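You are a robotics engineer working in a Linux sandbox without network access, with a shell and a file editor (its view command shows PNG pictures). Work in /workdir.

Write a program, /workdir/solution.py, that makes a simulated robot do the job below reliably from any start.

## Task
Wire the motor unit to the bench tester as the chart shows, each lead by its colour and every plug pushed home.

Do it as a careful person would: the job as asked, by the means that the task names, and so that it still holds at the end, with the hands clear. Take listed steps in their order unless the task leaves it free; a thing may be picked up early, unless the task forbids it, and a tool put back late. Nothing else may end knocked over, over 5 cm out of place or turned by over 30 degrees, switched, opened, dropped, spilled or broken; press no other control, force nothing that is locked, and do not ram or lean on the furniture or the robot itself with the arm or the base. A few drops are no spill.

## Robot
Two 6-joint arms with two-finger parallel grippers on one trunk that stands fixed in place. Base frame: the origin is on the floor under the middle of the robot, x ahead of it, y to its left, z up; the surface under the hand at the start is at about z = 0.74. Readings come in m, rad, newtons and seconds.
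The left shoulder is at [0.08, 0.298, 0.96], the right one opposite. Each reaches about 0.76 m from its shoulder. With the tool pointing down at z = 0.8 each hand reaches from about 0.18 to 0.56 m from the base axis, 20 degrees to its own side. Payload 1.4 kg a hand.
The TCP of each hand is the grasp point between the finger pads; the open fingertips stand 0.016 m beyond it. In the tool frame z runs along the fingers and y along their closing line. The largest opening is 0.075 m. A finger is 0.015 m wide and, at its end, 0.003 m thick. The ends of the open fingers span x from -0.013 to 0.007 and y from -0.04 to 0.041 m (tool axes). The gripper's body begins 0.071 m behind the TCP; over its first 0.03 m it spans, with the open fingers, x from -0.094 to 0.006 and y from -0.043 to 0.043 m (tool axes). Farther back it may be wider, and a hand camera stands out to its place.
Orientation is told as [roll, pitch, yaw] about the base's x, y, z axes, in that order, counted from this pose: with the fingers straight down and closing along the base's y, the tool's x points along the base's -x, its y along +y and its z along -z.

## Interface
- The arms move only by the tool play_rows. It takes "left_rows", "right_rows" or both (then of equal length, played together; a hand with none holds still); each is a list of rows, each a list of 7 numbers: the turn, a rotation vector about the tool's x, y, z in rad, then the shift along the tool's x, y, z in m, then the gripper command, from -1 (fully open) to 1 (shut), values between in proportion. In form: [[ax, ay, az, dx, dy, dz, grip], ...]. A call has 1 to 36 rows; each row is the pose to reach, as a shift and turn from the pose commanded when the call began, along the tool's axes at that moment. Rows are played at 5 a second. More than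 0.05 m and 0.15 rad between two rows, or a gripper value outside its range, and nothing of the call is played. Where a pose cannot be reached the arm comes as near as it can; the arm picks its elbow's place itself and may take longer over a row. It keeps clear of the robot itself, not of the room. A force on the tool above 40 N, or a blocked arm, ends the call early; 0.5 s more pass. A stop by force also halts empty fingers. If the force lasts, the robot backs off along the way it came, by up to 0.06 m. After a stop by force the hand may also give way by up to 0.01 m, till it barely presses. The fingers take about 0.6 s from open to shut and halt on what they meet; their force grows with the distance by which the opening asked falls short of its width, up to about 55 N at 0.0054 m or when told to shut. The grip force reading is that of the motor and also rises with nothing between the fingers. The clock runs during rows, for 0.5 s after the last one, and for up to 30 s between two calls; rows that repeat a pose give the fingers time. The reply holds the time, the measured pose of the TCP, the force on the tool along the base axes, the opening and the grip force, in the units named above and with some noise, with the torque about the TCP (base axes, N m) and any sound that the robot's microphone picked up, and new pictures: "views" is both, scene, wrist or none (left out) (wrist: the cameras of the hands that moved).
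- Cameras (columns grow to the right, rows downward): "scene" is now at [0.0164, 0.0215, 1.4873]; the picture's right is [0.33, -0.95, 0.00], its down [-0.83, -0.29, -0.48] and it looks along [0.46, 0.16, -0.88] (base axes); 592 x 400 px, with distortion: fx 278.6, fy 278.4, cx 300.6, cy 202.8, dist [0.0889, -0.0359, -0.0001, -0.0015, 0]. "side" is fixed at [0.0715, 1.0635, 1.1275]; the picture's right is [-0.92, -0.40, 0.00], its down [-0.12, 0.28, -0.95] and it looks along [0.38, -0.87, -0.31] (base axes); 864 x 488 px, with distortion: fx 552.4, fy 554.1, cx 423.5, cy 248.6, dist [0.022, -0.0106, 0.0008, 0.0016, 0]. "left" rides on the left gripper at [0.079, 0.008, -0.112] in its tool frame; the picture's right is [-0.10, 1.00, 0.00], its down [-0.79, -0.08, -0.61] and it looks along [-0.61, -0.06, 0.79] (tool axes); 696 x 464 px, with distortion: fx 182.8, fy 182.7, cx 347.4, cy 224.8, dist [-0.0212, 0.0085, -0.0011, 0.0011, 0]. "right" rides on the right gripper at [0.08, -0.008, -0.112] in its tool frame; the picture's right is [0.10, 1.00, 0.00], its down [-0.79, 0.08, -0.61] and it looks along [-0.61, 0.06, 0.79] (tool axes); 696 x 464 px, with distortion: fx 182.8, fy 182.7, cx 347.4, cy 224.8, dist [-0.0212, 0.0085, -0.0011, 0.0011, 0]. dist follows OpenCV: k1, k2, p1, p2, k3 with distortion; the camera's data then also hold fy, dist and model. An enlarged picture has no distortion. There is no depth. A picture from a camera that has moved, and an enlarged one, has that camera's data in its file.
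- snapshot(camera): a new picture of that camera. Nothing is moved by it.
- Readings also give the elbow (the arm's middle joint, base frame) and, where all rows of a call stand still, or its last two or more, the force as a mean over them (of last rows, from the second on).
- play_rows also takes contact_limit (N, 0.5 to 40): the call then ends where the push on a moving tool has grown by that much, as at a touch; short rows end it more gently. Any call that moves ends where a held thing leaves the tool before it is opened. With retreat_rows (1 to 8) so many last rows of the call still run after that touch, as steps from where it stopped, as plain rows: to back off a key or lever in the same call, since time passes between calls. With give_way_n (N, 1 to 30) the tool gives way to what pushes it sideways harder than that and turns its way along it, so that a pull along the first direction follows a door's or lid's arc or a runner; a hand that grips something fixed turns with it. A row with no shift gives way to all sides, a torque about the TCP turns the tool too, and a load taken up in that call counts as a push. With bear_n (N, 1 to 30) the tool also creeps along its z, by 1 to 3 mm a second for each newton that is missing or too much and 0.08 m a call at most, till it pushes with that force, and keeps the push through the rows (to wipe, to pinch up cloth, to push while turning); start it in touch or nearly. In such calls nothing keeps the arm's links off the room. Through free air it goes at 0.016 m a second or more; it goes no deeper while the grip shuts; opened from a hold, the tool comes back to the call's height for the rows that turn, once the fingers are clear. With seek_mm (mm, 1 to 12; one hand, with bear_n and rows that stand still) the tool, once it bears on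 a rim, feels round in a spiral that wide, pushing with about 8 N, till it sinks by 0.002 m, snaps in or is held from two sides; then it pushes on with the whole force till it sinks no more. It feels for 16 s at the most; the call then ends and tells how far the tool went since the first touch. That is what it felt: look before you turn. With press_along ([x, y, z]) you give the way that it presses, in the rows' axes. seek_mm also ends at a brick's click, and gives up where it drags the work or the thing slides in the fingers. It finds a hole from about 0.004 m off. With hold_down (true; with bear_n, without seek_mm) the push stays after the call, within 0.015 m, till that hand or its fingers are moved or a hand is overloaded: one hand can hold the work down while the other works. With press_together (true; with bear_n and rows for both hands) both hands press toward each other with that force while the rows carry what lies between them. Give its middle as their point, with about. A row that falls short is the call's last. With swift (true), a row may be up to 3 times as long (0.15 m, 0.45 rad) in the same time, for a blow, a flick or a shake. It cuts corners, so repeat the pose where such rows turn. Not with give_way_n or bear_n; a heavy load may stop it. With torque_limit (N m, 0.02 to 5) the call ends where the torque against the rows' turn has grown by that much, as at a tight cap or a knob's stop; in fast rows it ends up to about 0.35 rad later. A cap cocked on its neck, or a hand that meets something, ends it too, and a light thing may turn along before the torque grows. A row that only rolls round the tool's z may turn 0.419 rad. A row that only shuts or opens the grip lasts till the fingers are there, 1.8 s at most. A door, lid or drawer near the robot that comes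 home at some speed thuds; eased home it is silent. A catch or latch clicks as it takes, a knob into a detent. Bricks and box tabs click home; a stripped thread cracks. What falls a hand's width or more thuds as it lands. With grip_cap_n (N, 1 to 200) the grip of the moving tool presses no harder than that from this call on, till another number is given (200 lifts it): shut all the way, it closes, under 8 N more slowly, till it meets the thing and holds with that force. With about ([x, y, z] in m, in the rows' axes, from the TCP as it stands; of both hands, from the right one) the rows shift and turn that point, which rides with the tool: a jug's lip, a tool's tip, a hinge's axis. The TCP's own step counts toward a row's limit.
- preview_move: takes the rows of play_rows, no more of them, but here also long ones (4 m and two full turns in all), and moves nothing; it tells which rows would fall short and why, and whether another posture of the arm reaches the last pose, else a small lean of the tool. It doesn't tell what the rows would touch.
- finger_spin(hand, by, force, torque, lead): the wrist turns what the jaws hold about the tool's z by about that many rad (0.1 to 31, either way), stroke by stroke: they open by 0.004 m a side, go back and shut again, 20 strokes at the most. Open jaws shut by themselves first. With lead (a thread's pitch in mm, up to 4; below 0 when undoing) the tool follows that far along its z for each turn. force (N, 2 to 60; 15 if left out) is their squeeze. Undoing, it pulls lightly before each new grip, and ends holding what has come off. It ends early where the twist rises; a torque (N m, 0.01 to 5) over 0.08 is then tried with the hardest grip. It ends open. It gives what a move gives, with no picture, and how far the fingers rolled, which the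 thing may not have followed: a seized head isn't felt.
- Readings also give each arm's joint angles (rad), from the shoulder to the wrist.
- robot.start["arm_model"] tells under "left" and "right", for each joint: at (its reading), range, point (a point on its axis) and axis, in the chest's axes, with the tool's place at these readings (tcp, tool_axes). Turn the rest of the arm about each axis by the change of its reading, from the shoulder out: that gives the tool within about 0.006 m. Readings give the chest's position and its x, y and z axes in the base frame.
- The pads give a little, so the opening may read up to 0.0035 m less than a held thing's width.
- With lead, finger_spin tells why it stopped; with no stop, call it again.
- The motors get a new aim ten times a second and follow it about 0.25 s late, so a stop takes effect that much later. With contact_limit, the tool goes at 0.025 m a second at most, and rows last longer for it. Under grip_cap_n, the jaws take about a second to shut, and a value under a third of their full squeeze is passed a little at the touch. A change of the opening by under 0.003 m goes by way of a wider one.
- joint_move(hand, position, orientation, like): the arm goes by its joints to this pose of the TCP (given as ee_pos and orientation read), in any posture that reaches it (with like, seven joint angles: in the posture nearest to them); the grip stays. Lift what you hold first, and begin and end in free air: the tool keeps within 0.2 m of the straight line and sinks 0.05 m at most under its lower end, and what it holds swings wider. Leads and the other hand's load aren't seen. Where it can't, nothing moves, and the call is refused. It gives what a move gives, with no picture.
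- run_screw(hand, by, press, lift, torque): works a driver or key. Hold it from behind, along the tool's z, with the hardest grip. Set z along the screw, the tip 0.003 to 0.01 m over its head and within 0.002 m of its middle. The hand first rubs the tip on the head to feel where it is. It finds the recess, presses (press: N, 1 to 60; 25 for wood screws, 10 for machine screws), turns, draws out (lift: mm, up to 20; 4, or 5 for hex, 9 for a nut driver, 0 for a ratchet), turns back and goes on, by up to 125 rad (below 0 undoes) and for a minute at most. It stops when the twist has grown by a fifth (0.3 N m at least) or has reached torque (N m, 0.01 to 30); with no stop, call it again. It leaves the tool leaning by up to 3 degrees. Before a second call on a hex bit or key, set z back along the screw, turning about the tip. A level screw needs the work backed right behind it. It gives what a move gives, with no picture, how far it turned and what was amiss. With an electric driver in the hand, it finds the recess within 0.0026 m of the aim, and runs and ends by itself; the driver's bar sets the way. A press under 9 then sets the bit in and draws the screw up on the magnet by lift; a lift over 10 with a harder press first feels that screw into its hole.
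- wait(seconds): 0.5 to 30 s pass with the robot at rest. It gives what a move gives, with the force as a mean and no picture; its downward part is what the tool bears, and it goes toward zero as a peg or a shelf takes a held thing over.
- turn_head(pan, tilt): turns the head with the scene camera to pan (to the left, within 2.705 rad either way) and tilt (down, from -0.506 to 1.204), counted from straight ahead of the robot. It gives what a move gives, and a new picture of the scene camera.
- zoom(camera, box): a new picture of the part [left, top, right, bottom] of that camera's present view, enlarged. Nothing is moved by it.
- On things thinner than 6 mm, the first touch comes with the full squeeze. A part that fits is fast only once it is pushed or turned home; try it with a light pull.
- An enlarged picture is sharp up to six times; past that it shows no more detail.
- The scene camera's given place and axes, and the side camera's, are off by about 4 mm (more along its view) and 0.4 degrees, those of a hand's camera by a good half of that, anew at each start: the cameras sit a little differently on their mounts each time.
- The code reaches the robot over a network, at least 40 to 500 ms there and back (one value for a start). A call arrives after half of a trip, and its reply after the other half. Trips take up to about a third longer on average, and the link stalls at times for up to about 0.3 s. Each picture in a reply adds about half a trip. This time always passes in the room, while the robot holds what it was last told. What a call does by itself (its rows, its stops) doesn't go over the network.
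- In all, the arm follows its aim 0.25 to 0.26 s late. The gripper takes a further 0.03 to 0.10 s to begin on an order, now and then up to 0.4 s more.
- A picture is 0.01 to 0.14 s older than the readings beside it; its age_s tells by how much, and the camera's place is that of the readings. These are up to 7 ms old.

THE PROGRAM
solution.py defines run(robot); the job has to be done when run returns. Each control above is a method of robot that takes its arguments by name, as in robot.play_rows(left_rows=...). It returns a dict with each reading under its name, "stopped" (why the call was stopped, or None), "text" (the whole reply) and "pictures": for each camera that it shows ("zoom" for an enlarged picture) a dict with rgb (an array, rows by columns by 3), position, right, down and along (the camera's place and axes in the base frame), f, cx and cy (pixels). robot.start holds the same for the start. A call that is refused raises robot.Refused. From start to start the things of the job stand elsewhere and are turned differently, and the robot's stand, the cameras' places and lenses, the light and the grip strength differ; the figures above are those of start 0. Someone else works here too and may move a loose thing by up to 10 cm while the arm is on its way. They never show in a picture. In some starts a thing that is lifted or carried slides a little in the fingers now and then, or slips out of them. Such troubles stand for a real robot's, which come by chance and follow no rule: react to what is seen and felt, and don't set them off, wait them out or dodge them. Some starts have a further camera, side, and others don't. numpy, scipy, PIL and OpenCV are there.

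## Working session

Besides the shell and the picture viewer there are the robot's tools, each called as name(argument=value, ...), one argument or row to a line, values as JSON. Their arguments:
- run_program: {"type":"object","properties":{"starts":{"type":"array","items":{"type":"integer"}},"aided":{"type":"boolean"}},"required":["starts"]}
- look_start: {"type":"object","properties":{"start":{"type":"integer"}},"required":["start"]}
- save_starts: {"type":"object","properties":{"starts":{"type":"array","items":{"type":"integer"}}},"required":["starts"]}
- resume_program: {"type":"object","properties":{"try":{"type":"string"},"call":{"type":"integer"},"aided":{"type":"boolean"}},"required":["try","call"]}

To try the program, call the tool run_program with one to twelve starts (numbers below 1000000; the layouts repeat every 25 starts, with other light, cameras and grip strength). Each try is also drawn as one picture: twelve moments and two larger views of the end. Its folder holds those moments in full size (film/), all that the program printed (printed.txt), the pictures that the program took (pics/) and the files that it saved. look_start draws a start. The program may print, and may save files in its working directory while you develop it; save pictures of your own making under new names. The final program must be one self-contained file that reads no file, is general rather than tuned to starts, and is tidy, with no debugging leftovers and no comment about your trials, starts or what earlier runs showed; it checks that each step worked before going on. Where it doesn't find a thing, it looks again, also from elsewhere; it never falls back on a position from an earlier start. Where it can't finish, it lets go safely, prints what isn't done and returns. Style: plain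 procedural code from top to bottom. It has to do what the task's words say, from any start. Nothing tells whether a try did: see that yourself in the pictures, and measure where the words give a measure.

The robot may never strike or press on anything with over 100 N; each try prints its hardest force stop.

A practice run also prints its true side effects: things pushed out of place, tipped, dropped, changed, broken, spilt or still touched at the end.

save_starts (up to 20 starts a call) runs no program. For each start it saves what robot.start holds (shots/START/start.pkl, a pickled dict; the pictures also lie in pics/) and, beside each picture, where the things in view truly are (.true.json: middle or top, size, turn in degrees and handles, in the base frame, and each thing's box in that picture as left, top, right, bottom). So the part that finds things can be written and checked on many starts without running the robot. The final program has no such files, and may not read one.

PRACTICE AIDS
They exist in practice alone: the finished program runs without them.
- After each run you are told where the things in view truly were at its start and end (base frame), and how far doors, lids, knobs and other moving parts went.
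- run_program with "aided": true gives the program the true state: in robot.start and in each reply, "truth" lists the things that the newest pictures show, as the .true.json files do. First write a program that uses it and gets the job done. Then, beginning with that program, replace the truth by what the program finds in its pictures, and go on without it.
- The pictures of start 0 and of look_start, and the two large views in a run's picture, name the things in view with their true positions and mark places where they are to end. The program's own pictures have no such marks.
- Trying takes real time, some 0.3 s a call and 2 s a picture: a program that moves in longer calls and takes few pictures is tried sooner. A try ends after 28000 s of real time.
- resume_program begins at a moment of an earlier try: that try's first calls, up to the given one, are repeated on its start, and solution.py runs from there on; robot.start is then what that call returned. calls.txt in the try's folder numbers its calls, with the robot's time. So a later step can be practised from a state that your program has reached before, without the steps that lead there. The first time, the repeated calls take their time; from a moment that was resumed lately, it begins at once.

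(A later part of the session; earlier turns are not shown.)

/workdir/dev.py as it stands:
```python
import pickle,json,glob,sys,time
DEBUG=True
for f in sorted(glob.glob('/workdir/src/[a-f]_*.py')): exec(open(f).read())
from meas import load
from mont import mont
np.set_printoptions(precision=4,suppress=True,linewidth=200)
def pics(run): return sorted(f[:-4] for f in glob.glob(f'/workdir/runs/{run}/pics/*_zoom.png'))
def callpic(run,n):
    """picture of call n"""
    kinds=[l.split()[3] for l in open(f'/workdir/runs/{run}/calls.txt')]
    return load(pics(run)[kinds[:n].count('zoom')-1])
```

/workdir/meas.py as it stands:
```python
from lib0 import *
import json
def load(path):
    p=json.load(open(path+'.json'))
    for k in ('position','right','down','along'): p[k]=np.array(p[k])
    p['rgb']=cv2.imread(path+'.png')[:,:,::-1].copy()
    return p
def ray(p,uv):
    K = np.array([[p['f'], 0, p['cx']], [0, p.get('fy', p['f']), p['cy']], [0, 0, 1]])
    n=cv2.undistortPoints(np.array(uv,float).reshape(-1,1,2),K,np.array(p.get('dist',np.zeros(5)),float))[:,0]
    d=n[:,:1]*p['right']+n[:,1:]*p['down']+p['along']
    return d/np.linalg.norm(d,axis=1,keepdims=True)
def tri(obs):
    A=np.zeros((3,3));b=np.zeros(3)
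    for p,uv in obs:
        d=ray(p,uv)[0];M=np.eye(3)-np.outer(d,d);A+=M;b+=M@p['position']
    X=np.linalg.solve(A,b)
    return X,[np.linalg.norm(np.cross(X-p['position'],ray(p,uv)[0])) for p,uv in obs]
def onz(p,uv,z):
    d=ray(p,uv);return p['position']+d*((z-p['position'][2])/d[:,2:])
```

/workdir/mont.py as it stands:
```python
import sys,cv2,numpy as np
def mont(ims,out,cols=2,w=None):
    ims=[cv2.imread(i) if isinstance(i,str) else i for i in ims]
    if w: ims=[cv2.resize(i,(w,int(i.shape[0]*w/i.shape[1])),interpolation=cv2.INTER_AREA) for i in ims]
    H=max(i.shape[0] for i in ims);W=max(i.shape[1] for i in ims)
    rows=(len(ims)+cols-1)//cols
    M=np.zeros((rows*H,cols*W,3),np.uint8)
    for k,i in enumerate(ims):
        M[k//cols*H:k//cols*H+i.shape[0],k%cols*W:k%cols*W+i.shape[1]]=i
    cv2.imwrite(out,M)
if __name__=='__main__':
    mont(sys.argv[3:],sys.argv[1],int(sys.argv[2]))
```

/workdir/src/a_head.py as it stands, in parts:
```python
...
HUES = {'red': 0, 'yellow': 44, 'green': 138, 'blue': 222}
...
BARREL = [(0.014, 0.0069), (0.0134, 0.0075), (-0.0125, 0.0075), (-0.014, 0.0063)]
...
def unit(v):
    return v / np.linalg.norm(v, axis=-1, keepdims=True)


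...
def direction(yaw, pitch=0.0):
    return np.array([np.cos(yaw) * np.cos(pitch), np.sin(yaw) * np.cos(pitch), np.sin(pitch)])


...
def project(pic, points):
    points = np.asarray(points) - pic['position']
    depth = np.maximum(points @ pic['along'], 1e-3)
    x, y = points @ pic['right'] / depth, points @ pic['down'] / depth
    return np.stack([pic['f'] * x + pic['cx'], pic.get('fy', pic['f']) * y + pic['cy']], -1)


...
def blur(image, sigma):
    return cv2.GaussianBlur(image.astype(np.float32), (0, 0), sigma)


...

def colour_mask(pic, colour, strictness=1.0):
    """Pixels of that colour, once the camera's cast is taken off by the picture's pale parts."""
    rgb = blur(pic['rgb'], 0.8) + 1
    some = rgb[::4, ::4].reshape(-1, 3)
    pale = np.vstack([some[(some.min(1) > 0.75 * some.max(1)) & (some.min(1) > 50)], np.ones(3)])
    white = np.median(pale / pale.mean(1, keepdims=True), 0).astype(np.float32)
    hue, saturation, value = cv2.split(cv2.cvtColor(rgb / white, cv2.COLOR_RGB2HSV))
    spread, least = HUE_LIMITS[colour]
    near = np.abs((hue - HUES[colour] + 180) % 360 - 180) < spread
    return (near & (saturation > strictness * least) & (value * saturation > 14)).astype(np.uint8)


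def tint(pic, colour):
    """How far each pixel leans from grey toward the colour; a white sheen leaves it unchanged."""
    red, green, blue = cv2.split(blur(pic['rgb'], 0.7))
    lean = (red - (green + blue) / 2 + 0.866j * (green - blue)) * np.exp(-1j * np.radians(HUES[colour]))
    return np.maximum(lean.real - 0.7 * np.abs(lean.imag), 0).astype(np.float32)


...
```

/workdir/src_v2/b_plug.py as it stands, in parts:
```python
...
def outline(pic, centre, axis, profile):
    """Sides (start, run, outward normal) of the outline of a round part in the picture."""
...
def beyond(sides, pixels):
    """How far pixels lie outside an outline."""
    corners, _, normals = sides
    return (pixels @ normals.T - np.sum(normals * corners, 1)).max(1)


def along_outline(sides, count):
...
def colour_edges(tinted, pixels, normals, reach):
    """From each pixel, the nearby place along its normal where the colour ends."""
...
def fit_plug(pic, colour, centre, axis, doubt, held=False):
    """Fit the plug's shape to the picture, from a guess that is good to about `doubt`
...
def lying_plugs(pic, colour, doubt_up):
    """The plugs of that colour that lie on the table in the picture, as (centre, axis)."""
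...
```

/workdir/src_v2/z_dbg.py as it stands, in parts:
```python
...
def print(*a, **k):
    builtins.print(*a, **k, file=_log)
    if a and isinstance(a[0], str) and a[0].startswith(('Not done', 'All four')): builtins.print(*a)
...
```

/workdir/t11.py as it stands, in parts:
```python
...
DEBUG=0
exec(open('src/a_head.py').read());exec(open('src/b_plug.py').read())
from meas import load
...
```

run_program(
  starts=[102,105,108,113,122,101],
)

```text
start 102: the program ran to its end; ended at 450 s after 278 calls; force stops 0; side effects: none; picture: runs/017_start102/film.png
truly, at the start (base frame, m): red lead middle [0.354, 0.17, 0.743]; red plug middle [0.383, 0.543, 0.747], turned -28.0 degrees; red plug middle [0.383, -0.203, 0.747], turned -152.0 degrees; blue lead middle [0.218, 0.189, 0.743]; blue plug middle [0.25, 0.563, 0.747], turned -28.0 degrees; blue plug middle [0.245, -0.184, 0.747], turned -152.0 degrees; yellow lead middle [0.4, 0.17, 0.743]; yellow plug middle [0.429, 0.543, 0.747], turned -28.0 degrees; yellow plug middle [0.429, -0.203, 0.747], turned -152.0 degrees; green lead middle [0.277, 0.155, 0.743]; green plug middle [0.306, 0.529, 0.747], turned -28.0 degrees; green plug middle [0.308, -0.218, 0.747], turned -152.0 degrees
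truly, at the end (base frame, m): red lead middle [0.341, 0.187, 0.753]; red plug middle [0.452, 0.482, 0.782], turned -90.0 degrees; red plug middle [0.452, -0.094, 0.782], turned -90.0 degrees; blue lead middle [0.291, 0.194, 0.754]; blue plug middle [0.452, 0.434, 0.782], turned -90.0 degrees; blue plug middle [0.452, 0.002, 0.782], turned -90.0 degrees; yellow lead middle [0.33, 0.115, 0.753]; yellow plug middle [0.451, 0.386, 0.782], turned -90.0 degrees; yellow plug middle [0.452, -0.142, 0.782], turned -91.0 degrees; green lead middle [0.276, 0.157, 0.753]; green plug middle [0.451, 0.339, 0.782], turned -92.0 degrees; green plug middle [0.452, -0.046, 0.782], turned -90.0 degrees; outlet guard middle [0.305, 0.77, 0.77], turned -90.0 degrees; new impeller middle [0.43, 0.74, 0.752], turned -80.0 degrees
All four leads are wired as the chart shows.

start 105: the program ran to its end; ended at 462 s after 252 calls; force stops 1, the hardest at 42 N; side effects: none; picture: runs/017_start105/film.png
truly, at the start (base frame, m): red lead middle [0.454, 0.02, 0.743]; red plug middle [0.483, 0.393, 0.747], turned -28.0 degrees; red plug middle [0.483, -0.353, 0.747], turned -152.0 degrees; blue lead middle [0.352, -0.04, 0.743]; blue plug middle [0.36, 0.334, 0.747], turned -25.0 degrees; blue plug middle [0.401, -0.411, 0.747], turned -149.0 degrees; yellow lead middle [0.5, 0.02, 0.743]; yellow plug middle [0.529, 0.393, 0.747], turned -28.0 degrees; yellow plug middle [0.529, -0.354, 0.747], turned -152.0 degrees; green lead middle [0.394, 0.044, 0.743]; green plug middle [0.422, 0.417, 0.747], turned -28.0 degrees; green plug middle [0.424, -0.329, 0.747], turned -152.0 degrees; outlet guard middle [0.405, 0.62, 0.77], turned -90.0 degrees; new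 impeller middle [0.53, 0.59, 0.752], turned -80.0 degrees
truly, at the end (base frame, m): red lead middle [0.439, 0.036, 0.754]; red plug middle [0.551, 0.331, 0.782], turned -89.0 degrees; red plug middle [0.551, -0.244, 0.783], turned -90.0 degrees; blue lead middle [0.39, 0.042, 0.755]; blue plug middle [0.552, 0.284, 0.782], turned -90.0 degrees; blue plug middle [0.551, -0.148, 0.782], turned -89.0 degrees; yellow lead middle [0.426, -0.032, 0.754]; yellow plug middle [0.552, 0.236, 0.782], turned -90.0 degrees; yellow plug middle [0.55, -0.292, 0.782], turned -91.0 degrees; green lead middle [0.379, 0.009, 0.754]; green plug middle [0.552, 0.188, 0.782], turned -90.0 degrees; green plug middle [0.552, -0.196, 0.782], turned -90.0 degrees; outlet guard middle [0.405, 0.62, 0.77], turned -90.0 degrees
All four leads are wired as the chart shows.

start 108: the program ran to its end; ended at 381 s after 307 calls; force stops 0; side effects: none; picture: runs/017_start108/film.png
truly, at the start (base frame, m): red lead middle [0.354, 0.17, 0.743]; red plug middle [0.383, 0.543, 0.747], turned -28.0 degrees; red plug middle [0.383, -0.203, 0.747], turned -152.0 degrees; blue lead middle [0.233, 0.139, 0.743]; blue plug middle [0.249, 0.513, 0.747], turned -26.0 degrees; blue plug middle [0.276, -0.233, 0.747], turned -150.0 degrees; yellow lead middle [0.4, 0.17, 0.743]; yellow plug middle [0.429, 0.543, 0.747], turned -28.0 degrees; yellow plug middle [0.429, -0.203, 0.747], turned -152.0 degrees; green lead middle [0.293, 0.158, 0.743]; green plug middle [0.315, 0.532, 0.747], turned -27.0 degrees; green plug middle [0.33, -0.215, 0.747], turned -151.0 degrees; wiring chart middle [0.693, 0.097, 0.891], turned -90.0 degrees
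truly, at the end (base frame, m): red lead middle [0.33, 0.19, 0.754]; red plug middle [0.452, 0.482, 0.782], turned -89.0 degrees; red plug middle [0.451, -0.094, 0.781], turned -91.0 degrees; blue lead middle [0.292, 0.192, 0.755]; blue plug middle [0.452, 0.434, 0.782], turned -89.0 degrees; blue plug middle [0.452, 0.002, 0.782], turned -89.0 degrees; yellow lead middle [0.33, 0.115, 0.753]; yellow plug middle [0.452, 0.386, 0.782], turned -90.0 degrees; yellow plug middle [0.451, -0.142, 0.782], turned -91.0 degrees; green lead middle [0.277, 0.184, 0.748]; green plug middle [0.314, 0.533, 0.747], turned -38.0 degrees; green plug middle [0.452, -0.046, 0.782], turned -89.0 degrees; outlet guard middle [0.305, 0.77, 0.77], turned -90.0 degrees; new impeller middle [0.43, 0.74, 0.752], turned -80.0 degrees
Not done: the green plug is not home in socket 4 from the left of the motor unit

start 113: the program ran to its end; ended at 389 s after 202 calls; force stops 0; side effects: none; picture: runs/017_start113/film.png
truly, at the start (base frame, m): red lead middle [0.404, 0.17, 0.743]; red plug middle [0.433, 0.543, 0.747], turned -28.0 degrees; red plug middle [0.433, -0.203, 0.747], turned -152.0 degrees; blue lead middle [0.278, 0.15, 0.743]; blue plug middle [0.302, 0.523, 0.747], turned -27.0 degrees; blue plug middle [0.314, -0.223, 0.747], turned -151.0 degrees; yellow lead middle [0.452, 0.103, 0.743]; yellow plug middle [0.449, 0.478, 0.747], turned -23.0 degrees; yellow plug middle [0.512, -0.266, 0.747], turned -147.0 degrees; green lead middle [0.343, 0.176, 0.743]; green plug middle [0.365, 0.55, 0.747], turned -27.0 degrees; green plug middle [0.379, -0.196, 0.747], turned -151.0 degrees
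truly, at the end (base frame, m): red lead middle [0.389, 0.189, 0.753]; red plug middle [0.502, 0.482, 0.782], turned -91.0 degrees; red plug middle [0.502, -0.094, 0.782], turned -90.0 degrees; blue lead middle [0.339, 0.194, 0.754]; blue plug middle [0.501, 0.434, 0.782], turned -90.0 degrees; blue plug middle [0.502, 0.002, 0.782], turned -90.0 degrees; yellow lead middle [0.377, 0.127, 0.753]; yellow plug middle [0.501, 0.386, 0.782], turned -91.0 degrees; yellow plug middle [0.502, -0.142, 0.782], turned -89.0 degrees; green lead middle [0.33, 0.168, 0.753]; green plug middle [0.502, 0.338, 0.782], turned -90.0 degrees; green plug middle [0.502, -0.046, 0.782], turned -90.0 degrees; outlet guard middle [0.355, 0.77, 0.77], turned -90.0 degrees
All four leads are wired as the chart shows.

start 122: the program ran to its end; ended at 344 s after 205 calls; force stops 0; side effects: none; picture: runs/017_start122/film.png
truly, at the start (base frame, m): red lead middle [0.354, 0.07, 0.743]; red plug middle [0.383, 0.443, 0.747], turned -28.0 degrees; red plug middle [0.383, -0.303, 0.747], turned -152.0 degrees; blue lead middle [0.235, 0.078, 0.743]; blue plug middle [0.256, 0.452, 0.747], turned -27.0 degrees; blue plug middle [0.273, -0.294, 0.747], turned -151.0 degrees; yellow lead middle [0.414, 0.011, 0.743]; yellow plug middle [0.417, 0.386, 0.747], turned -24.0 degrees; yellow plug middle [0.469, -0.359, 0.747], turned -148.0 degrees; green lead middle [0.297, 0.072, 0.743]; green plug middle [0.322, 0.446, 0.747], turned -27.0 degrees; green plug middle [0.331, -0.301, 0.747], turned -151.0 degrees
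truly, at the end (base frame, m): red lead middle [0.34, 0.089, 0.753]; red plug middle [0.452, 0.382, 0.782], turned -91.0 degrees; red plug middle [0.452, -0.194, 0.782], turned -90.0 degrees; blue lead middle [0.29, 0.094, 0.753]; blue plug middle [0.452, 0.334, 0.781], turned -91.0 degrees; blue plug middle [0.452, -0.098, 0.782], turned -90.0 degrees; yellow lead middle [0.335, 0.02, 0.753]; yellow plug middle [0.452, 0.286, 0.782], turned -90.0 degrees; yellow plug middle [0.451, -0.243, 0.782], turned -89.0 degrees; green lead middle [0.281, 0.074, 0.753]; green plug middle [0.451, 0.238, 0.782], turned -91.0 degrees; green plug middle [0.452, -0.146, 0.782], turned -90.0 degrees; outlet guard middle [0.305, 0.67, 0.77], turned -90.0 degrees; new impeller middle [0.43, 0.64, 0.752], turned -80.0 degrees
All four leads are wired as the chart shows.

start 101: the program ran to its end; ended at 319 s after 215 calls; force stops 0; side effects: none; picture: runs/017_start101/film.png
truly, at the start (base frame, m): red lead middle [0.404, 0.12, 0.743]; red plug middle [0.433, 0.493, 0.747], turned -28.0 degrees; red plug middle [0.433, -0.253, 0.747], turned -152.0 degrees; blue lead middle [0.336, 0.192, 0.743]; blue plug middle [0.416, 0.558, 0.747], turned -34.0 degrees; blue plug middle [0.307, -0.181, 0.747], turned -160.0 degrees; yellow lead middle [0.445, 0.054, 0.743]; yellow plug middle [0.45, 0.428, 0.747], turned -24.0 degrees; yellow plug middle [0.498, -0.317, 0.747], turned -148.0 degrees; green lead middle [0.291, 0.054, 0.743]; green plug middle [0.334, 0.411, 0.747], turned -42.0 degrees; green plug middle [0.316, -0.315, 0.747], turned -155.0 degrees
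truly, at the end (base frame, m): red lead middle [0.388, 0.143, 0.753]; red plug middle [0.502, 0.432, 0.782], turned -90.0 degrees; red plug middle [0.502, -0.144, 0.782], turned -90.0 degrees; blue lead middle [0.338, 0.164, 0.753]; blue plug middle [0.501, 0.384, 0.783], turned -91.0 degrees; blue plug middle [0.502, -0.048, 0.782], turned -90.0 degrees; yellow lead middle [0.378, 0.085, 0.753]; yellow plug middle [0.502, 0.336, 0.782], turned -91.0 degrees; yellow plug middle [0.502, -0.192, 0.782], turned -90.0 degrees; green lead middle [0.355, 0.08, 0.754]; green plug middle [0.502, 0.288, 0.782], turned -91.0 degrees; green plug middle [0.502, -0.096, 0.782], turned -89.0 degrees; outlet guard middle [0.355, 0.72, 0.77], turned -90.0 degrees
All four leads are wired as the chart shows.
```

```bash
cd /workdir; python3 summ.py 017; grep -n "green" -A6 runs/017_start108/log.txt | cut -c1-260 | head -90
```

```text
017_start101 <Mg 10s stopped*1> <Tg 22s stopped*1> Tg4 Mg6 <Mb 92s Fz10> Mb6 Tb4 My4 Mr4 Tr4 Ty4 | min -0.2 OK
017_start102 <Tb 26s CLEAR> Mb4 Tb8(100s MISS) <Mg 144s stopped*1> <Tg 156s Fz11> Mg7(170s stopped*1) Tg4 My5(248s room*3 fit0.57) Mr11(292s room*8) Tr3 <Ty 380s CLEAR w0.0021> Ty4 | min -0.3 OK
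017_start105 <Tb 28s Fz11> Tb5 Mb4 Mg9(134s MISS room*5 fit0.51) Tg5 My4 Mr7 Tr4 <Ty 367s CLEAR w0.0292 Fz32 stopped*1> <Ty 386s CLEAR w0.0019> <Ty 414s stopped*1> Ty5 | min -0.7 OK
017_start108 <Tb 40s CLEAR> Mb4 <Tb 90s rehover> Tb4 <Mr 130s stopped*1> Tr5 Mr5 <My 219s stopped*1> My4 <Tg 258s Fz11> Tg4 <Ty 294s CLEAR w0.0024> <Ty 318s Fz12> Ty5 | min -0.7 plug is not home in socket 4 from the left of the motor unit
017_start113 Tb4 Mb4 Mg4(138s room*3) Tg5 My4 Mr4(263s room*2) Tr4 Ty4 | min -0.2 OK
017_start122 <Tb 26s Fz11> Tb4 Mb4 <Tg 113s Fz11> Mg3 Tg4 My5 Mr4 <Tr 264s Fz12> Tr4 Ty3 | min -0.3 OK
155:  #202 found tester green [ 0.3407 -0.2132  0.7473] -59.0 clutter 0.0
156:=== 258 s tester green try 1  right
157-  grasp is right [0.   0.75 0.  ]
158-  #205   hover [-13.9  -6.7  -5.8]
159-  #208   tips [-0.4 -0.2 -0. ] [-1.8  0.9 -0.6]
160-  grasp [  3.4   0.4 -20.5] [-62.2  -1.3] fit 0.87 F [-1.3, 0.4, 1.8]
161-  #210   grasp [ 1.5  2.  -1.3] [-62.3  -1.7] fit 0.81 F [-2.3, 1.7, 11.0]
162-  width 0.0126 56.0 [-4.7, 2.2, 9.1]
163:=== 269 s tester green try 1 carry
164-  #213       face 67 of 75 171
165-      held [-1.   1.2 14.2] [-46.4   0.2] fit 0.73 1 F [-3.0, -1.7, 1.5]
166-    tip [-13.5  -2.5  -2.8] [-0.8  1. ]
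167-  #215       face 66 of 71 171
168-      held [-0.8  0.9 13.9] [-46.3   0.1] fit 0.85 1 F [-3.8, -2.6, 1.6]
169-    tip [-3.6  1.6  1.4] [-0.4  0.6]
--
217:  #266 check motor unit green out [0. 0. 0.] 0.0
218-check motor unit yellow home [ 0.1  0.2 -0. ] 0.89
219-check motor unit blue home [ 0.2 -0.1 -0. ] 0.82
220-check motor unit red home [-0.2 -0.5 -0. ] 0.83
221-  #267 check tester blue home [ 0.4 -0.3 -0. ] 0.83
222:check tester green home [ 0.6 -0.  -0. ] 0.78
223-check tester red home [-0.7  0.1 -0. ] 0.89
224-check tester yellow home [-0.6  0.2 -0. ] 0.89
225:  #268   #269   #270   #271   #272   #274   #275   #276   #277   #278   #280   #281   #282   #283   #284   #286 check motor unit green out [0. 0. 0.] 0.0
226-check motor unit yellow home [ 0.1  0.3 -0. ] 0.88
227-check motor unit blue home [ 0.1 -0.1 -0. ] 0.79
228-check motor unit red home [-0.2 -0.5 -0. ] 0.85
229-  #287 check tester blue home [ 0.6 -0.3 -0. ] 0.83
230:check tester green home [ 0.7 -0.1 -0. ] 0.68
231-check tester red home [-0.5  0.  -0. ] 0.88
232-check tester yellow home [-0.5  0.1 -0. ] 0.89
233:  #288   #289   #290   #291   #292   #294   #295   #296   #297   #298   #300   #301   #302   #303   #304   #306 check motor unit green out [0. 0. 0.] 0.0
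234-check motor unit yellow home [ 0.1  0.3 -0. ] 0.88
235-check motor unit blue home [ 0.2 -0.  -0. ] 0.82
236-check motor unit red home [-0.2 -0.4 -0. ] 0.85
237-  #307 check tester blue home [ 0.4 -0.3 -0. ] 0.85
238:check tester green home [ 0.6 -0.  -0. ] 0.74
239-check tester red home [-0.7  0.1 -0. ] 0.88
240-check tester yellow home [-0.6  0.2 -0. ] 0.86
241:Not done: the green plug is not home in socket 4 from the left of the motor unit
```

View /workdir/runs/017_start108/film.png

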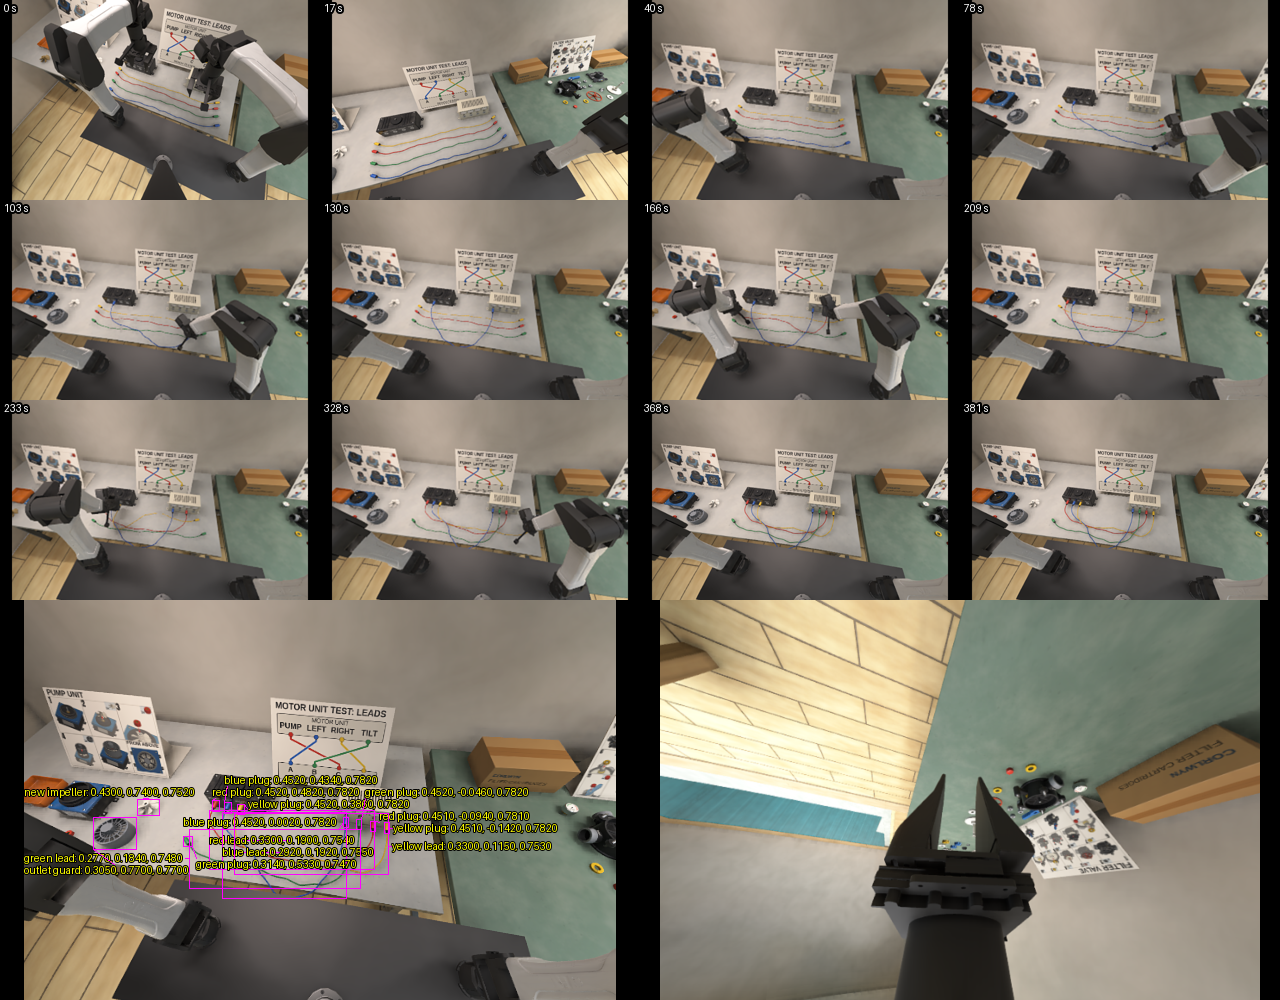

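```bash
cd /workdir && cat > t1.py <<'EOF'
exec(open('dev.py').read())
DEBUG=2
run='017_start108'
ims=[]
for n in (268,269,274,280):
    pic=callpic(run,n)
    print(n,pic['rgb'].shape,pic['f'])
    print(lying_plugs(pic,'green',0.001))
    u,v=project(pic,np.array([0.314,0.533,0.7475])).astype(int)
    print(u,v)
    if not(40<u<pic['rgb'].shape[1]-40 and 40<v<pic['rgb'].shape[0]-40): continue
    c=lambda im: cv2.resize(im[v-40:v+40,u-40:u+40],(400,400),interpolation=cv2.INTER_NEAREST)
    ims.append(c(pic['rgb'][:,:,::-1]))
    for s in (0.7,0.45): ims.append(c(np.dstack([colour_mask(pic,'green',s)*255]*3)))
    ims.append(c(np.dstack([np.clip(tint(pic,'green')*5,0,255).astype(np.uint8)]*3)))
mont(ims,'tmp/m.png',4,350)
EOF
python3 t1.py
```

```text
268 (399, 592, 3) 1017.9
   cand green 0.7 [0.3258 0.5327 0.7473] 54.0 fit 0.42 score 1.9949416
   cand green 1.0 [0.3258 0.5326 0.7473] 54.0 fit 0.38 score 1.9298009
   cand green 0.45 [0.3258 0.5326 0.7473] 54.0 fit 0.38 score 2.019331
[]
269 252
269 (399, 592, 3) 774.3
   cand green 0.7 [0.3257 0.5328 0.7474] 54.0 fit 0.43 score 1.9587854
   cand green 1.0 [0.3264 0.5323 0.7473] 52.0 fit 0.42 score 1.8148941
   cand green 0.45 [0.3257 0.5328 0.7473] 54.0 fit 0.42 score 2.0218349
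[]
249 235
274 (399, 592, 3) 1103.0
   cand green 0.7 [0.3253 0.5369 0.7473] 53.0 fit 0.46 score 2.004857
   cand green 1.0 [0.3253 0.5369 0.7473] 53.0 fit 0.47 score 1.9136696
   cand green 0.45 [0.3253 0.5369 0.7473] 53.0 fit 0.46 score 2.0355365
[]
270 247
280 (399, 592, 3) 847.4
   cand green 0.7 [0.3255 0.5279 0.7473] 54.0 fit 0.41 score 2.0131445
   cand green 1.0 [0.3255 0.5278 0.7473] 54.0 fit 0.41 score 1.9711486
   cand green 0.45 [0.3256 0.5279 0.7473] 54.0 fit 0.42 score 2.0227528
[]
270 268
```

View /workdir/tmp/m.png

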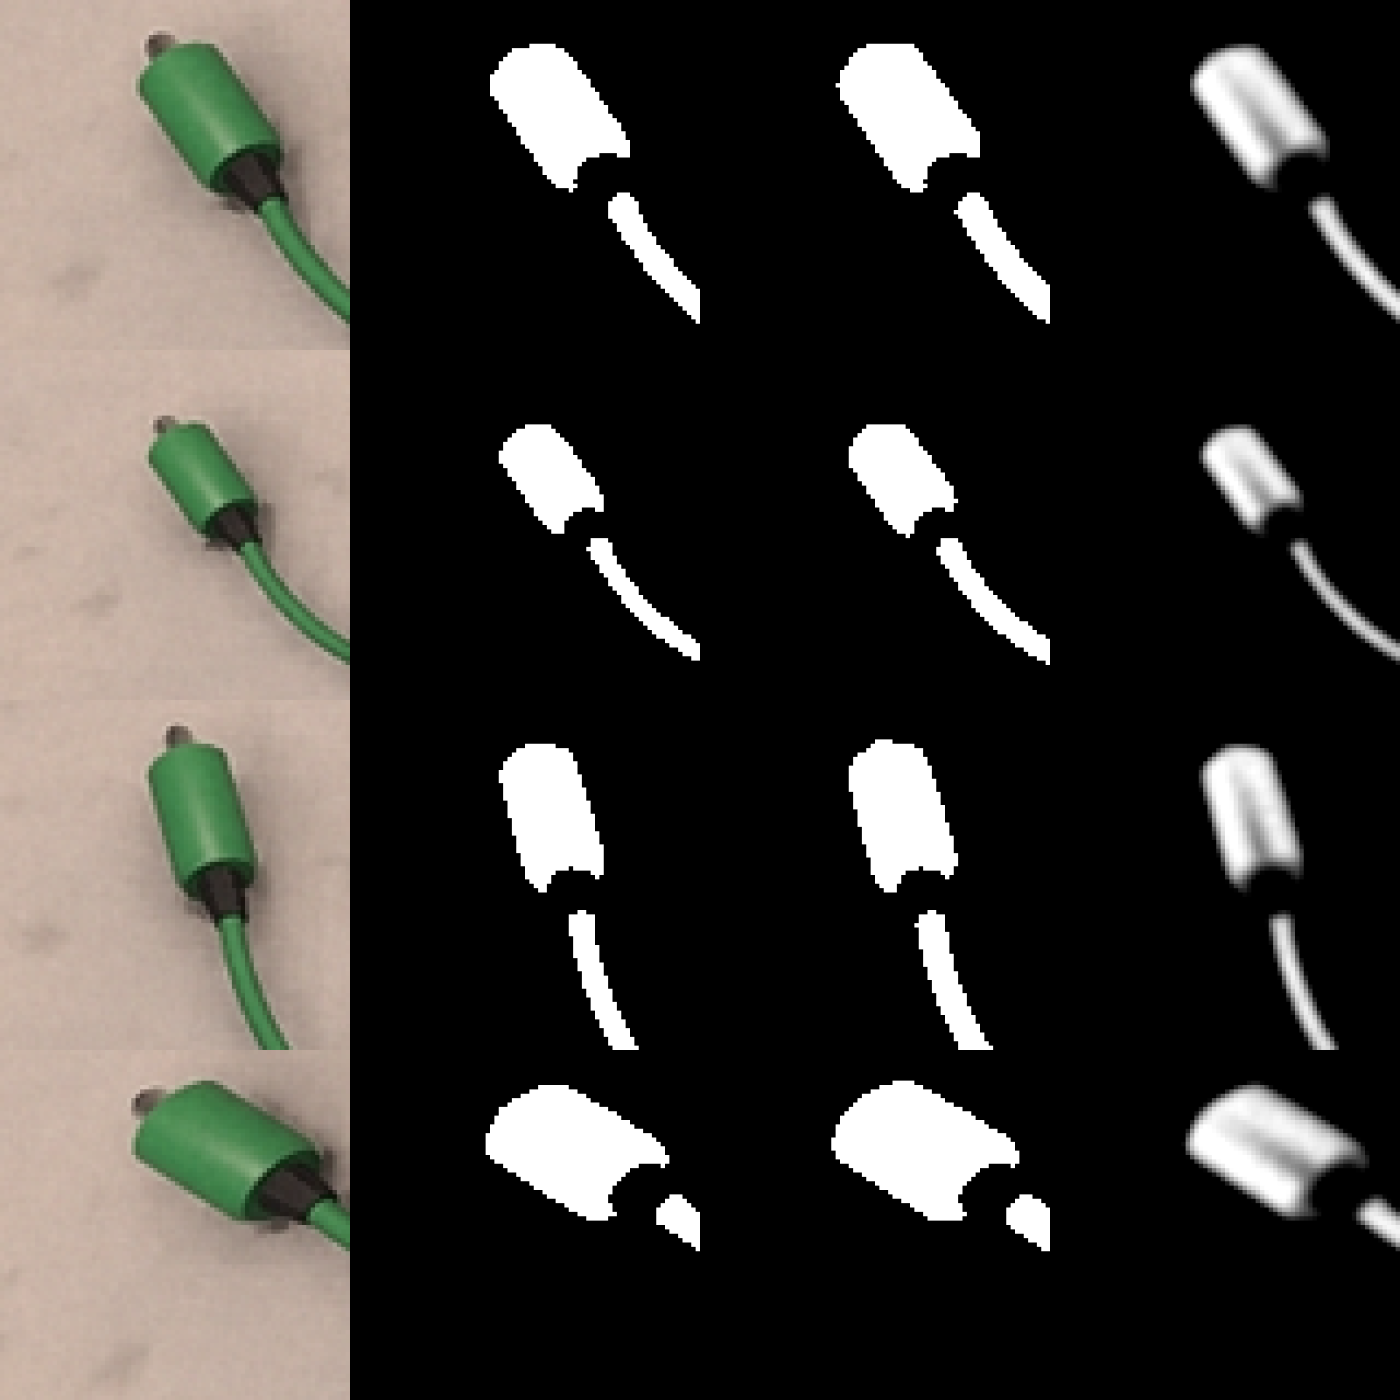

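```bash
cd /workdir && python3 - <<'EOF'
def sub(path, old, new):
    s=open(path).read()
    assert s.count(old)==1, (path, old, s.count(old))
    open(path,'w').write(s.replace(old,new))
A='src/a_head.py'
sub(A,'''def colour_mask(pic, colour, strictness=1.0):
    """Pixels of that colour, once the camera's cast is taken off by the picture's pale parts."""
    rgb = blur(pic['rgb'], 0.8) + 1
    some = rgb[::4, ::4].reshape(-1, 3)
    pale = np.vstack([some[(some.min(1) > 0.75 * some.max(1)) & (some.min(1) > 50)], np.ones(3)])
    white = np.median(pale / pale.mean(1, keepdims=True), 0).astype(np.float32)
    hue, saturation, value = cv2.split(cv2.cvtColor(rgb / white, cv2.COLOR_RGB2HSV))
''','''def balanced(pic):
    """The picture's colours, with the camera's cast taken off by its pale parts."""
    rgb = blur(pic['rgb'], 0.7) + 1
    some = rgb[::4, ::4].reshape(-1, 3)
    pale = np.vstack([some[(some.min(1) > 0.7 * some.max(1)) & (some.min(1) > 50)], np.ones(3)])
    return rgb / np.median(pale / pale.mean(1, keepdims=True), 0).astype(np.float32)


def colour_mask(pic, colour, strictness=1.0):
    hue, saturation, value = cv2.split(cv2.cvtColor(balanced(pic), cv2.COLOR_RGB2HSV))
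''')
sub(A,"cv2.split(blur(pic['rgb'], 0.7))","cv2.split(balanced(pic))")
EOF
cat > t2.py <<'EOF'
exec(open('dev.py').read())
import re,os
from multiprocessing import Pool
DEBUG=0
new_tint=tint
def old_tint(pic, colour):
    red, green, blue = cv2.split(blur(pic['rgb'], 0.7))
    lean = (red - (green + blue) / 2 + 0.866j * (green - blue)) * np.exp(-1j * np.radians(HUES[colour]))
    return np.maximum(lean.real - 0.7 * np.abs(lean.imag), 0).astype(np.float32)
def work(run):
    global tint
    t=open(f'runs/{run}/log.txt').read(); out=[]
    for m in re.finditer(r'#(\d+) found (?:motor unit|tester) (\w+) \[(.*?)\] (\S+)',t):
        pic=callpic(run,int(m[1])); c=np.array(m[3].split(),float); a=direction(np.radians(float(m[4])))
        r=[]
        for tint in (old_tint,new_tint): r.append(fit_plug(pic,m[2],c,a,[0.01,0.01,0.004,0.4,0.08])[2])
        out.append(('head',m[2],*r))
    for part in t.split('=== ')[1:]:
        col=re.match(r'\d+ s (?:motor unit|tester) (\w+)',part)[1]
        for m in re.finditer(r'#(\d+)   hover \[',part):
            pic=callpic(run,int(m[1])); tint=new_tint
            for c,a in lying_plugs(pic,col,0.012)[:1]:
                r=[]
                for tint in (old_tint,new_tint): r.append(fit_plug(pic,col,c,a,[0.01,0.01,0.012,0.4,0.08])[2])
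                out.append(('hover',col,*r))
    return out
runs=[os.path.basename(r) for r in sorted(glob.glob('runs/01[467]*'))]
with Pool(os.cpu_count()) as p: res=sum(p.map(work,runs),[])
for k in('head','hover'):
    for c in HUES:
        a=np.array([r[2:] for r in res if r[:2]==(k,c)])
        print(k,c,len(a),'old',np.percentile(a[:,0],[0,10,50]).round(2),'new',np.percentile(a[:,1],[0,10,50]).round(2))
pic=callpic('017_start108',268); tint=new_tint; DEBUG=2; lying_plugs(pic,'green',0.001)
EOF
nproc; time python3 t2.py
```

```text
2
head red 26 old [0.77 0.82 0.88] new [0.82 0.85 0.89]
head yellow 41 old [0.82 0.85 0.88] new [0.82 0.88 0.9 ]
head green 27 old [0.62 0.72 0.84] new [0.53 0.6  0.78]
head blue 33 old [0.64 0.77 0.86] new [0.43 0.72 0.81]
hover red 26 old [0.82 0.82 0.86] new [0.81 0.83 0.86]
hover yellow 40 old [0.8  0.83 0.86] new [0.8  0.82 0.84]
hover green 25 old [0.76 0.79 0.83] new [0.72 0.76 0.81]
hover blue 35 old [0.8  0.81 0.84] new [0.8  0.8  0.85]
   cand green 0.7 [0.3259 0.5329 0.7473] 54.0 fit 0.48 score 2.0045922
   cand green 1.0 [0.3259 0.5329 0.7474] 54.0 fit 0.52 score 1.9319348
   cand green 0.45 [0.3259 0.5329 0.7473] 54.0 fit 0.48 score 2.020714
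real	0m39.760s
user	1m7.976s
sys	0m3.068s
```

```bash
cd /workdir && cat > t3.py <<'EOF'
exec(open('dev.py').read())
DEBUG=0
def overlay(pic,colour,c,a,Z=10,H=35):
    u,v=project(pic,c).astype(int)
    ims=[]
    T=tint(pic,colour)
    for im in (pic['rgb'][:,:,::-1], np.dstack([np.clip(T*255/T[v-H:v+H,u-H:u+H].max(),0,255).astype(np.uint8)]*3)):
        im=cv2.resize(im[v-H:v+H,u-H:u+H],None,fx=Z,fy=Z,interpolation=cv2.INTER_CUBIC).copy()
        to=lambda p:((p-[u-H,v-H]+0.5)*Z-0.5).round().astype(np.int32)
        o=outline(pic,c,a,BARREL); cv2.polylines(im,[to(o[0])],True,(255,0,255),1)
        px,n=along_outline(o,120)
        for p in to(colour_edges(T,px,n,2)): cv2.circle(im,tuple(map(int,p)),2,(0,0,255),-1)
        ims.append(im)
    return ims
if __name__=='__main__':
    pic=callpic('017_start108',268)
    c,a,f=fit_plug(pic,'green',np.array([0.3259,0.5329,0.7473]),direction(np.radians(54)),[0.01,0.01,0.001,0.4,0.08]);print(c,a,f)
    ims=overlay(pic,'green',c,a)
    pic=callpic('017_start108',202)
    c,a,f=fit_plug(pic,'green',np.array([0.3407,-0.2132,0.7473]),direction(np.radians(-59)),[0.01,0.01,0.001,0.4,0.08]);print(c,a,f)
    ims+=overlay(pic,'green',c,a)
    mont(ims,'tmp/m.png',2,600)
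EOF
python3 t3.py
```

```text
[0.3259 0.533  0.7472] [ 0.5823  0.81   -0.0693] 0.5
[ 0.3411 -0.2136  0.7472] [ 0.4799 -0.8769 -0.0268] 0.7333333333333333
```

View /workdir/tmp/m.png

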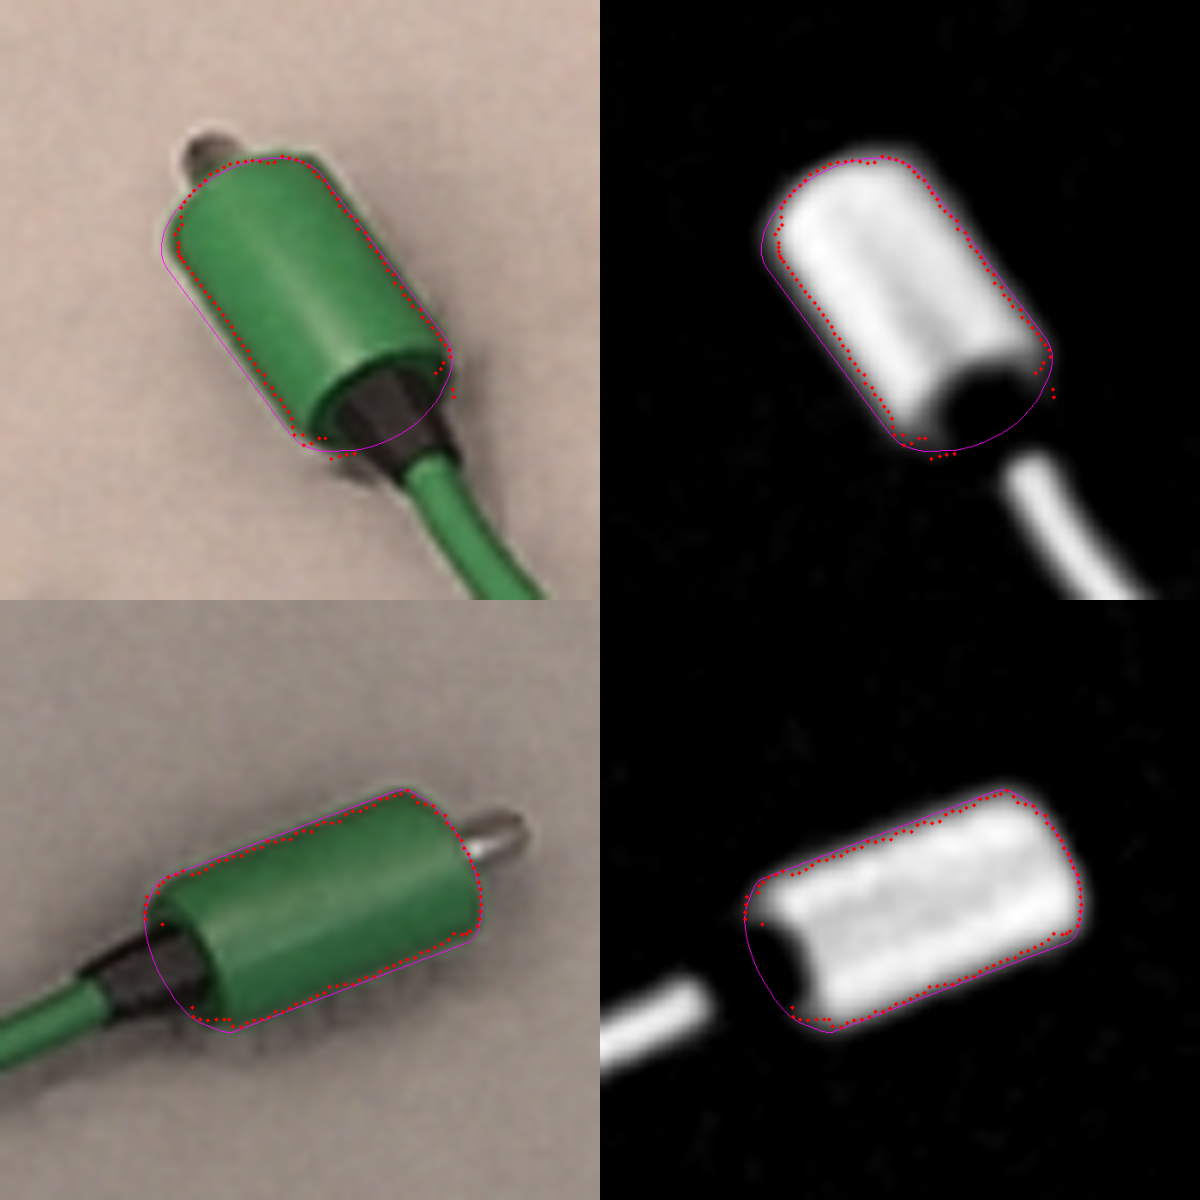

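```bash
cd /workdir && cat > t2.py <<'EOF'
exec(open('dev.py').read())
import re,os
from multiprocessing import Pool
DEBUG=0
new_tint=tint
def mk(f):
    def t(pic,colour):
        red, green, blue = cv2.split(f(pic))
        lean = (red - (green + blue) / 2 + 0.866j * (green - blue)) * np.exp(-1j * np.radians(HUES[colour]))
        return np.maximum(lean.real - 0.7 * np.abs(lean.imag), 0).astype(np.float32)
    return t
def lin(g):
    def f(pic):
        b=balanced(pic); w=(blur(pic['rgb'],0.7)+1)[0,0]/b[0,0]
        return blur(((pic['rgb']+1.0)/w/128)**g*128/g,0.7)
    return f
T=[mk(lambda pic: blur(pic['rgb'],0.7)),new_tint,mk(lin(1.5)),mk(lin(2.2))]
def bias(pic,col,c,a):
    o=outline(pic,c,a,BARREL); px,n=along_outline(o,120)
    ax=unit(project(pic,c+0.001*a)-project(pic,c)); k=np.abs(n@ax)<0.2
    side=n@[ax[1],-ax[0]]>0
    return np.mean([np.median(beyond(o,colour_edges(tint(pic,col),px[k&s],n[k&s],2))) for s in(side,~side)])
def work(run):
    global tint
    t=open(f'runs/{run}/log.txt').read(); out=[]
    for m in re.finditer(r'#(\d+) found (?:motor unit|tester) (\w+) \[(.*?)\] (\S+)',t):
        pic=callpic(run,int(m[1])); c=np.array(m[3].split(),float); a=direction(np.radians(float(m[4])))
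        r=[];b=[]
        for tint in T:
            c2,a2,f=fit_plug(pic,m[2],c,a,[0.01,0.01,0.001,0.4,0.08]); r.append(f); b.append(bias(pic,m[2],c2,a2))
        out.append(('head',m[2],*r,*b))
    return out
runs=[os.path.basename(r) for r in sorted(glob.glob('runs/01[467]*'))]
with Pool(os.cpu_count()) as p: res=sum(p.map(work,runs),[])
for c in HUES:
    a=np.array([r[2:] for r in res if r[1]==c])
    print(c,len(a),'fit',[np.percentile(a[:,i],[0,10,50]).round(2) for i in range(4)])
    print('     bias',[np.nanpercentile(a[:,4+i],[0,50,100]).round(2) for i in range(4)])
pic=callpic('017_start108',268); DEBUG=2
for tint in T: lying_plugs(pic,'green',0.001)
EOF
time python3 t2.py
```

```text
red 26 fit [array([0.8 , 0.82, 0.88]), array([0.73, 0.84, 0.89]), array([0.57, 0.65, 0.77]), array([0.48, 0.5 , 0.58])]
     bias [array([-0.69, -0.42, -0.29]), array([-0.67, -0.38, -0.28]), array([-0.81, -0.46, -0.17]), array([-1.34, -0.62,  0.29])]
yellow 41 fit [array([0.8 , 0.83, 0.88]), array([0.84, 0.88, 0.9 ]), array([0.73, 0.82, 0.86]), array([0.56, 0.65, 0.79])]
     bias [array([-0.58, -0.36, -0.21]), array([-0.57, -0.33, -0.16]), array([-0.74, -0.38, -0.08]), array([-0.81, -0.4 ,  0.05])]
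green 27 fit [array([0.59, 0.66, 0.82]), array([0.48, 0.55, 0.78]), array([0.39, 0.46, 0.57]), array([0.34, 0.4 , 0.55])]
     bias [array([-0.75, -0.57, -0.44]), array([-0.85, -0.58, -0.31]), array([-1.24, -0.8 ,  0.12]), array([-1.45, -0.4 ,  0.54])]
blue 33 fit [array([0.61, 0.76, 0.85]), array([0.48, 0.66, 0.8 ]), array([0.38, 0.44, 0.54]), array([0.34, 0.38, 0.48])]
     bias [array([-0.73, -0.46, -0.3 ]), array([-0.83, -0.54, -0.42]), array([-1.3 , -0.81, -0.28]), array([-1.5 , -0.88,  0.02])]
   cand green 0.7 [0.3258 0.5327 0.7473] 54.0 fit 0.42 score 2.0045922
   cand green 1.0 [0.3258 0.5326 0.7473] 54.0 fit 0.4 score 1.9319348
   cand green 0.45 [0.3258 0.5326 0.7473] 54.0 fit 0.36 score 2.020714
   cand green 0.7 [0.3259 0.5329 0.7473] 54.0 fit 0.48 score 2.0045922
   cand green 1.0 [0.3259 0.5329 0.7474] 54.0 fit 0.52 score 1.9319348
   cand green 0.45 [0.3259 0.5329 0.7473] 54.0 fit 0.48 score 2.020714
   cand green 0.7 [0.3268 0.5326 0.7474] 51.0 fit 0.43 score 2.0045922
   cand green 1.0 [0.3268 0.5326 0.7474] 51.0 fit 0.41 score 1.9319348
   cand green 0.45 [0.3268 0.5326 0.7474] 51.0 fit 0.43 score 2.020714
   cand green 0.7 [0.3263 0.5337 0.7474] 52.0 fit 0.52 score 2.0045922
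real	0m37.055s
user	0m59.396s
sys	0m5.268s
```

```bash
cd /workdir && grep -h -B3 "MISS" runs/01[467]*/log.txt | grep -E "tip|MISS" | cut -c1-120; echo; grep -h -B2 -E "heard: snap" runs/017*/log.txt | grep -E "tip" | awk -F'[][]' '{print $2}' | awk '{print $1}' | sort -n | tr '\n' ' '; echo; grep -n -E "room|held|tip \[|===" runs/017_start102/log.txt | sed -n '/292 s motor unit red/,/tester red/p' | cut -c1-140
```

```text
    tip [ 2.1  0.4 -2. ] [-0.1 -1.4]
    MISS
    tip [ 1.6  0.4 -1.8] [ 1.1 -1.5]
    MISS  [-10.6, 1.8, 6.7]
    tip [6.5 0.9 2.9] [0.8 3.2]
    MISS  [-11.0, 0.0, -2.6]

4.3 4.6 4.8 4.9 5. 5.1 5.1 5.2 5.2 5.2 5.2 5.3 5.4 5.5 5.5 5.5 5.6 5.6 5.6 5.7 5.8 5.9 6. 6. 6. 6. 6.1 6.1 6.5 6.6 6.7 6.8 6.8 6.8 6.9 7.2 7.4 7.5 7.6 7.7 8.1 8.5 8.9 9.8 10.3 10.8 10.9 
188:=== 292 s motor unit red try 1 carry
190:      held [ 2.7  0.4 11.2] [-46.6   0.5] fit 0.75 1 F [-3.6, -1.3, 1.2]
191:    tip [-11.3  -4.   16.4] [0.5 4.2]
192:    room 0.0039565019432825175
194:      held [ 2.5  0.3 10.7] [-46.4   0.6] fit 0.81 1 F [-2.5, -1.9, 1.7]
195:    tip [-10.5   1.6   2.2] [0.2 0.4]
196:    room 0.0038753572456829786
198:      held [ 2.9  0.6 10.6] [-46.3   0.5] fit 0.82 1 F [-2.8, -2.2, 1.1]
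199:    tip [-3.   1.2  1. ] [-0.3 -0.4]
200:    room 0.003551052073452732
202:      held [ 2.7  0.2 10.6] [-46.6   0.8] fit 0.82 1 F [-1.8, -1.3, 0.8]
203:    tip [-4.7 -1.9 -1.8] [ 0.5 -0.1]
204:    room 0.003384675809230653
206:      held [ 2.6  0.2 10.6] [-46.6   0.3] fit 0.83 1 F [-2.5, -2.5, 1.2]
207:    tip [-0.5  2.3 -0.5] [0.1 0.3]
208:    room 0.003724967899522284
210:      held [ 3.   0.6 10.9] [-46.4   0.3] fit 0.83 1 F [-2.4, -2.1, 1.0]
211:    tip [-2.8 -0.2  1.7] [-0.4  0. ]
212:    room 0.003787529399490779
214:      held [ 2.9  0.1 10.4] [-46.6   0.6] fit 0.83 1 F [-2.9, -1.2, 1.4]
215:    tip [-4.7 -2.2 -1.7] [-0.1 -0.3]
216:    room 0.0032243097887790953
218:      held [ 3.   0.3 10.6] [-46.4   0.2] fit 0.84 1 F [-3.0, -2.6, 0.9]
219:    tip [-3.8  1.4 -1.1] [-0.1 -0.2]
220:    room 0.003587240237582861
222:      held [ 3.1  0.4 10.5] [-46.5   0.3] fit 0.84 1 F [-3.8, -2.3, 1.0]
223:    tip [-1.7  0.1  1.6] [-0.1  0.1]
225:      held [ 2.7  0.5 10.4] [-46.5  -0. ] fit 0.84 1 F [-6.4, -2.1, 1.1]
226:    tip [ 4.1 -0.1  0.3] [-0.2 -0.4]
228:      held [ 3.   0.5 10.3] [-46.7   0.1] fit 0.62 6 F [-13.7, -2.7, -5.3]
229:    tip [ 6.8 -0.   0.6] [ 0.2 -0.6]
234:=== 338 s tester red try 1  right
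```

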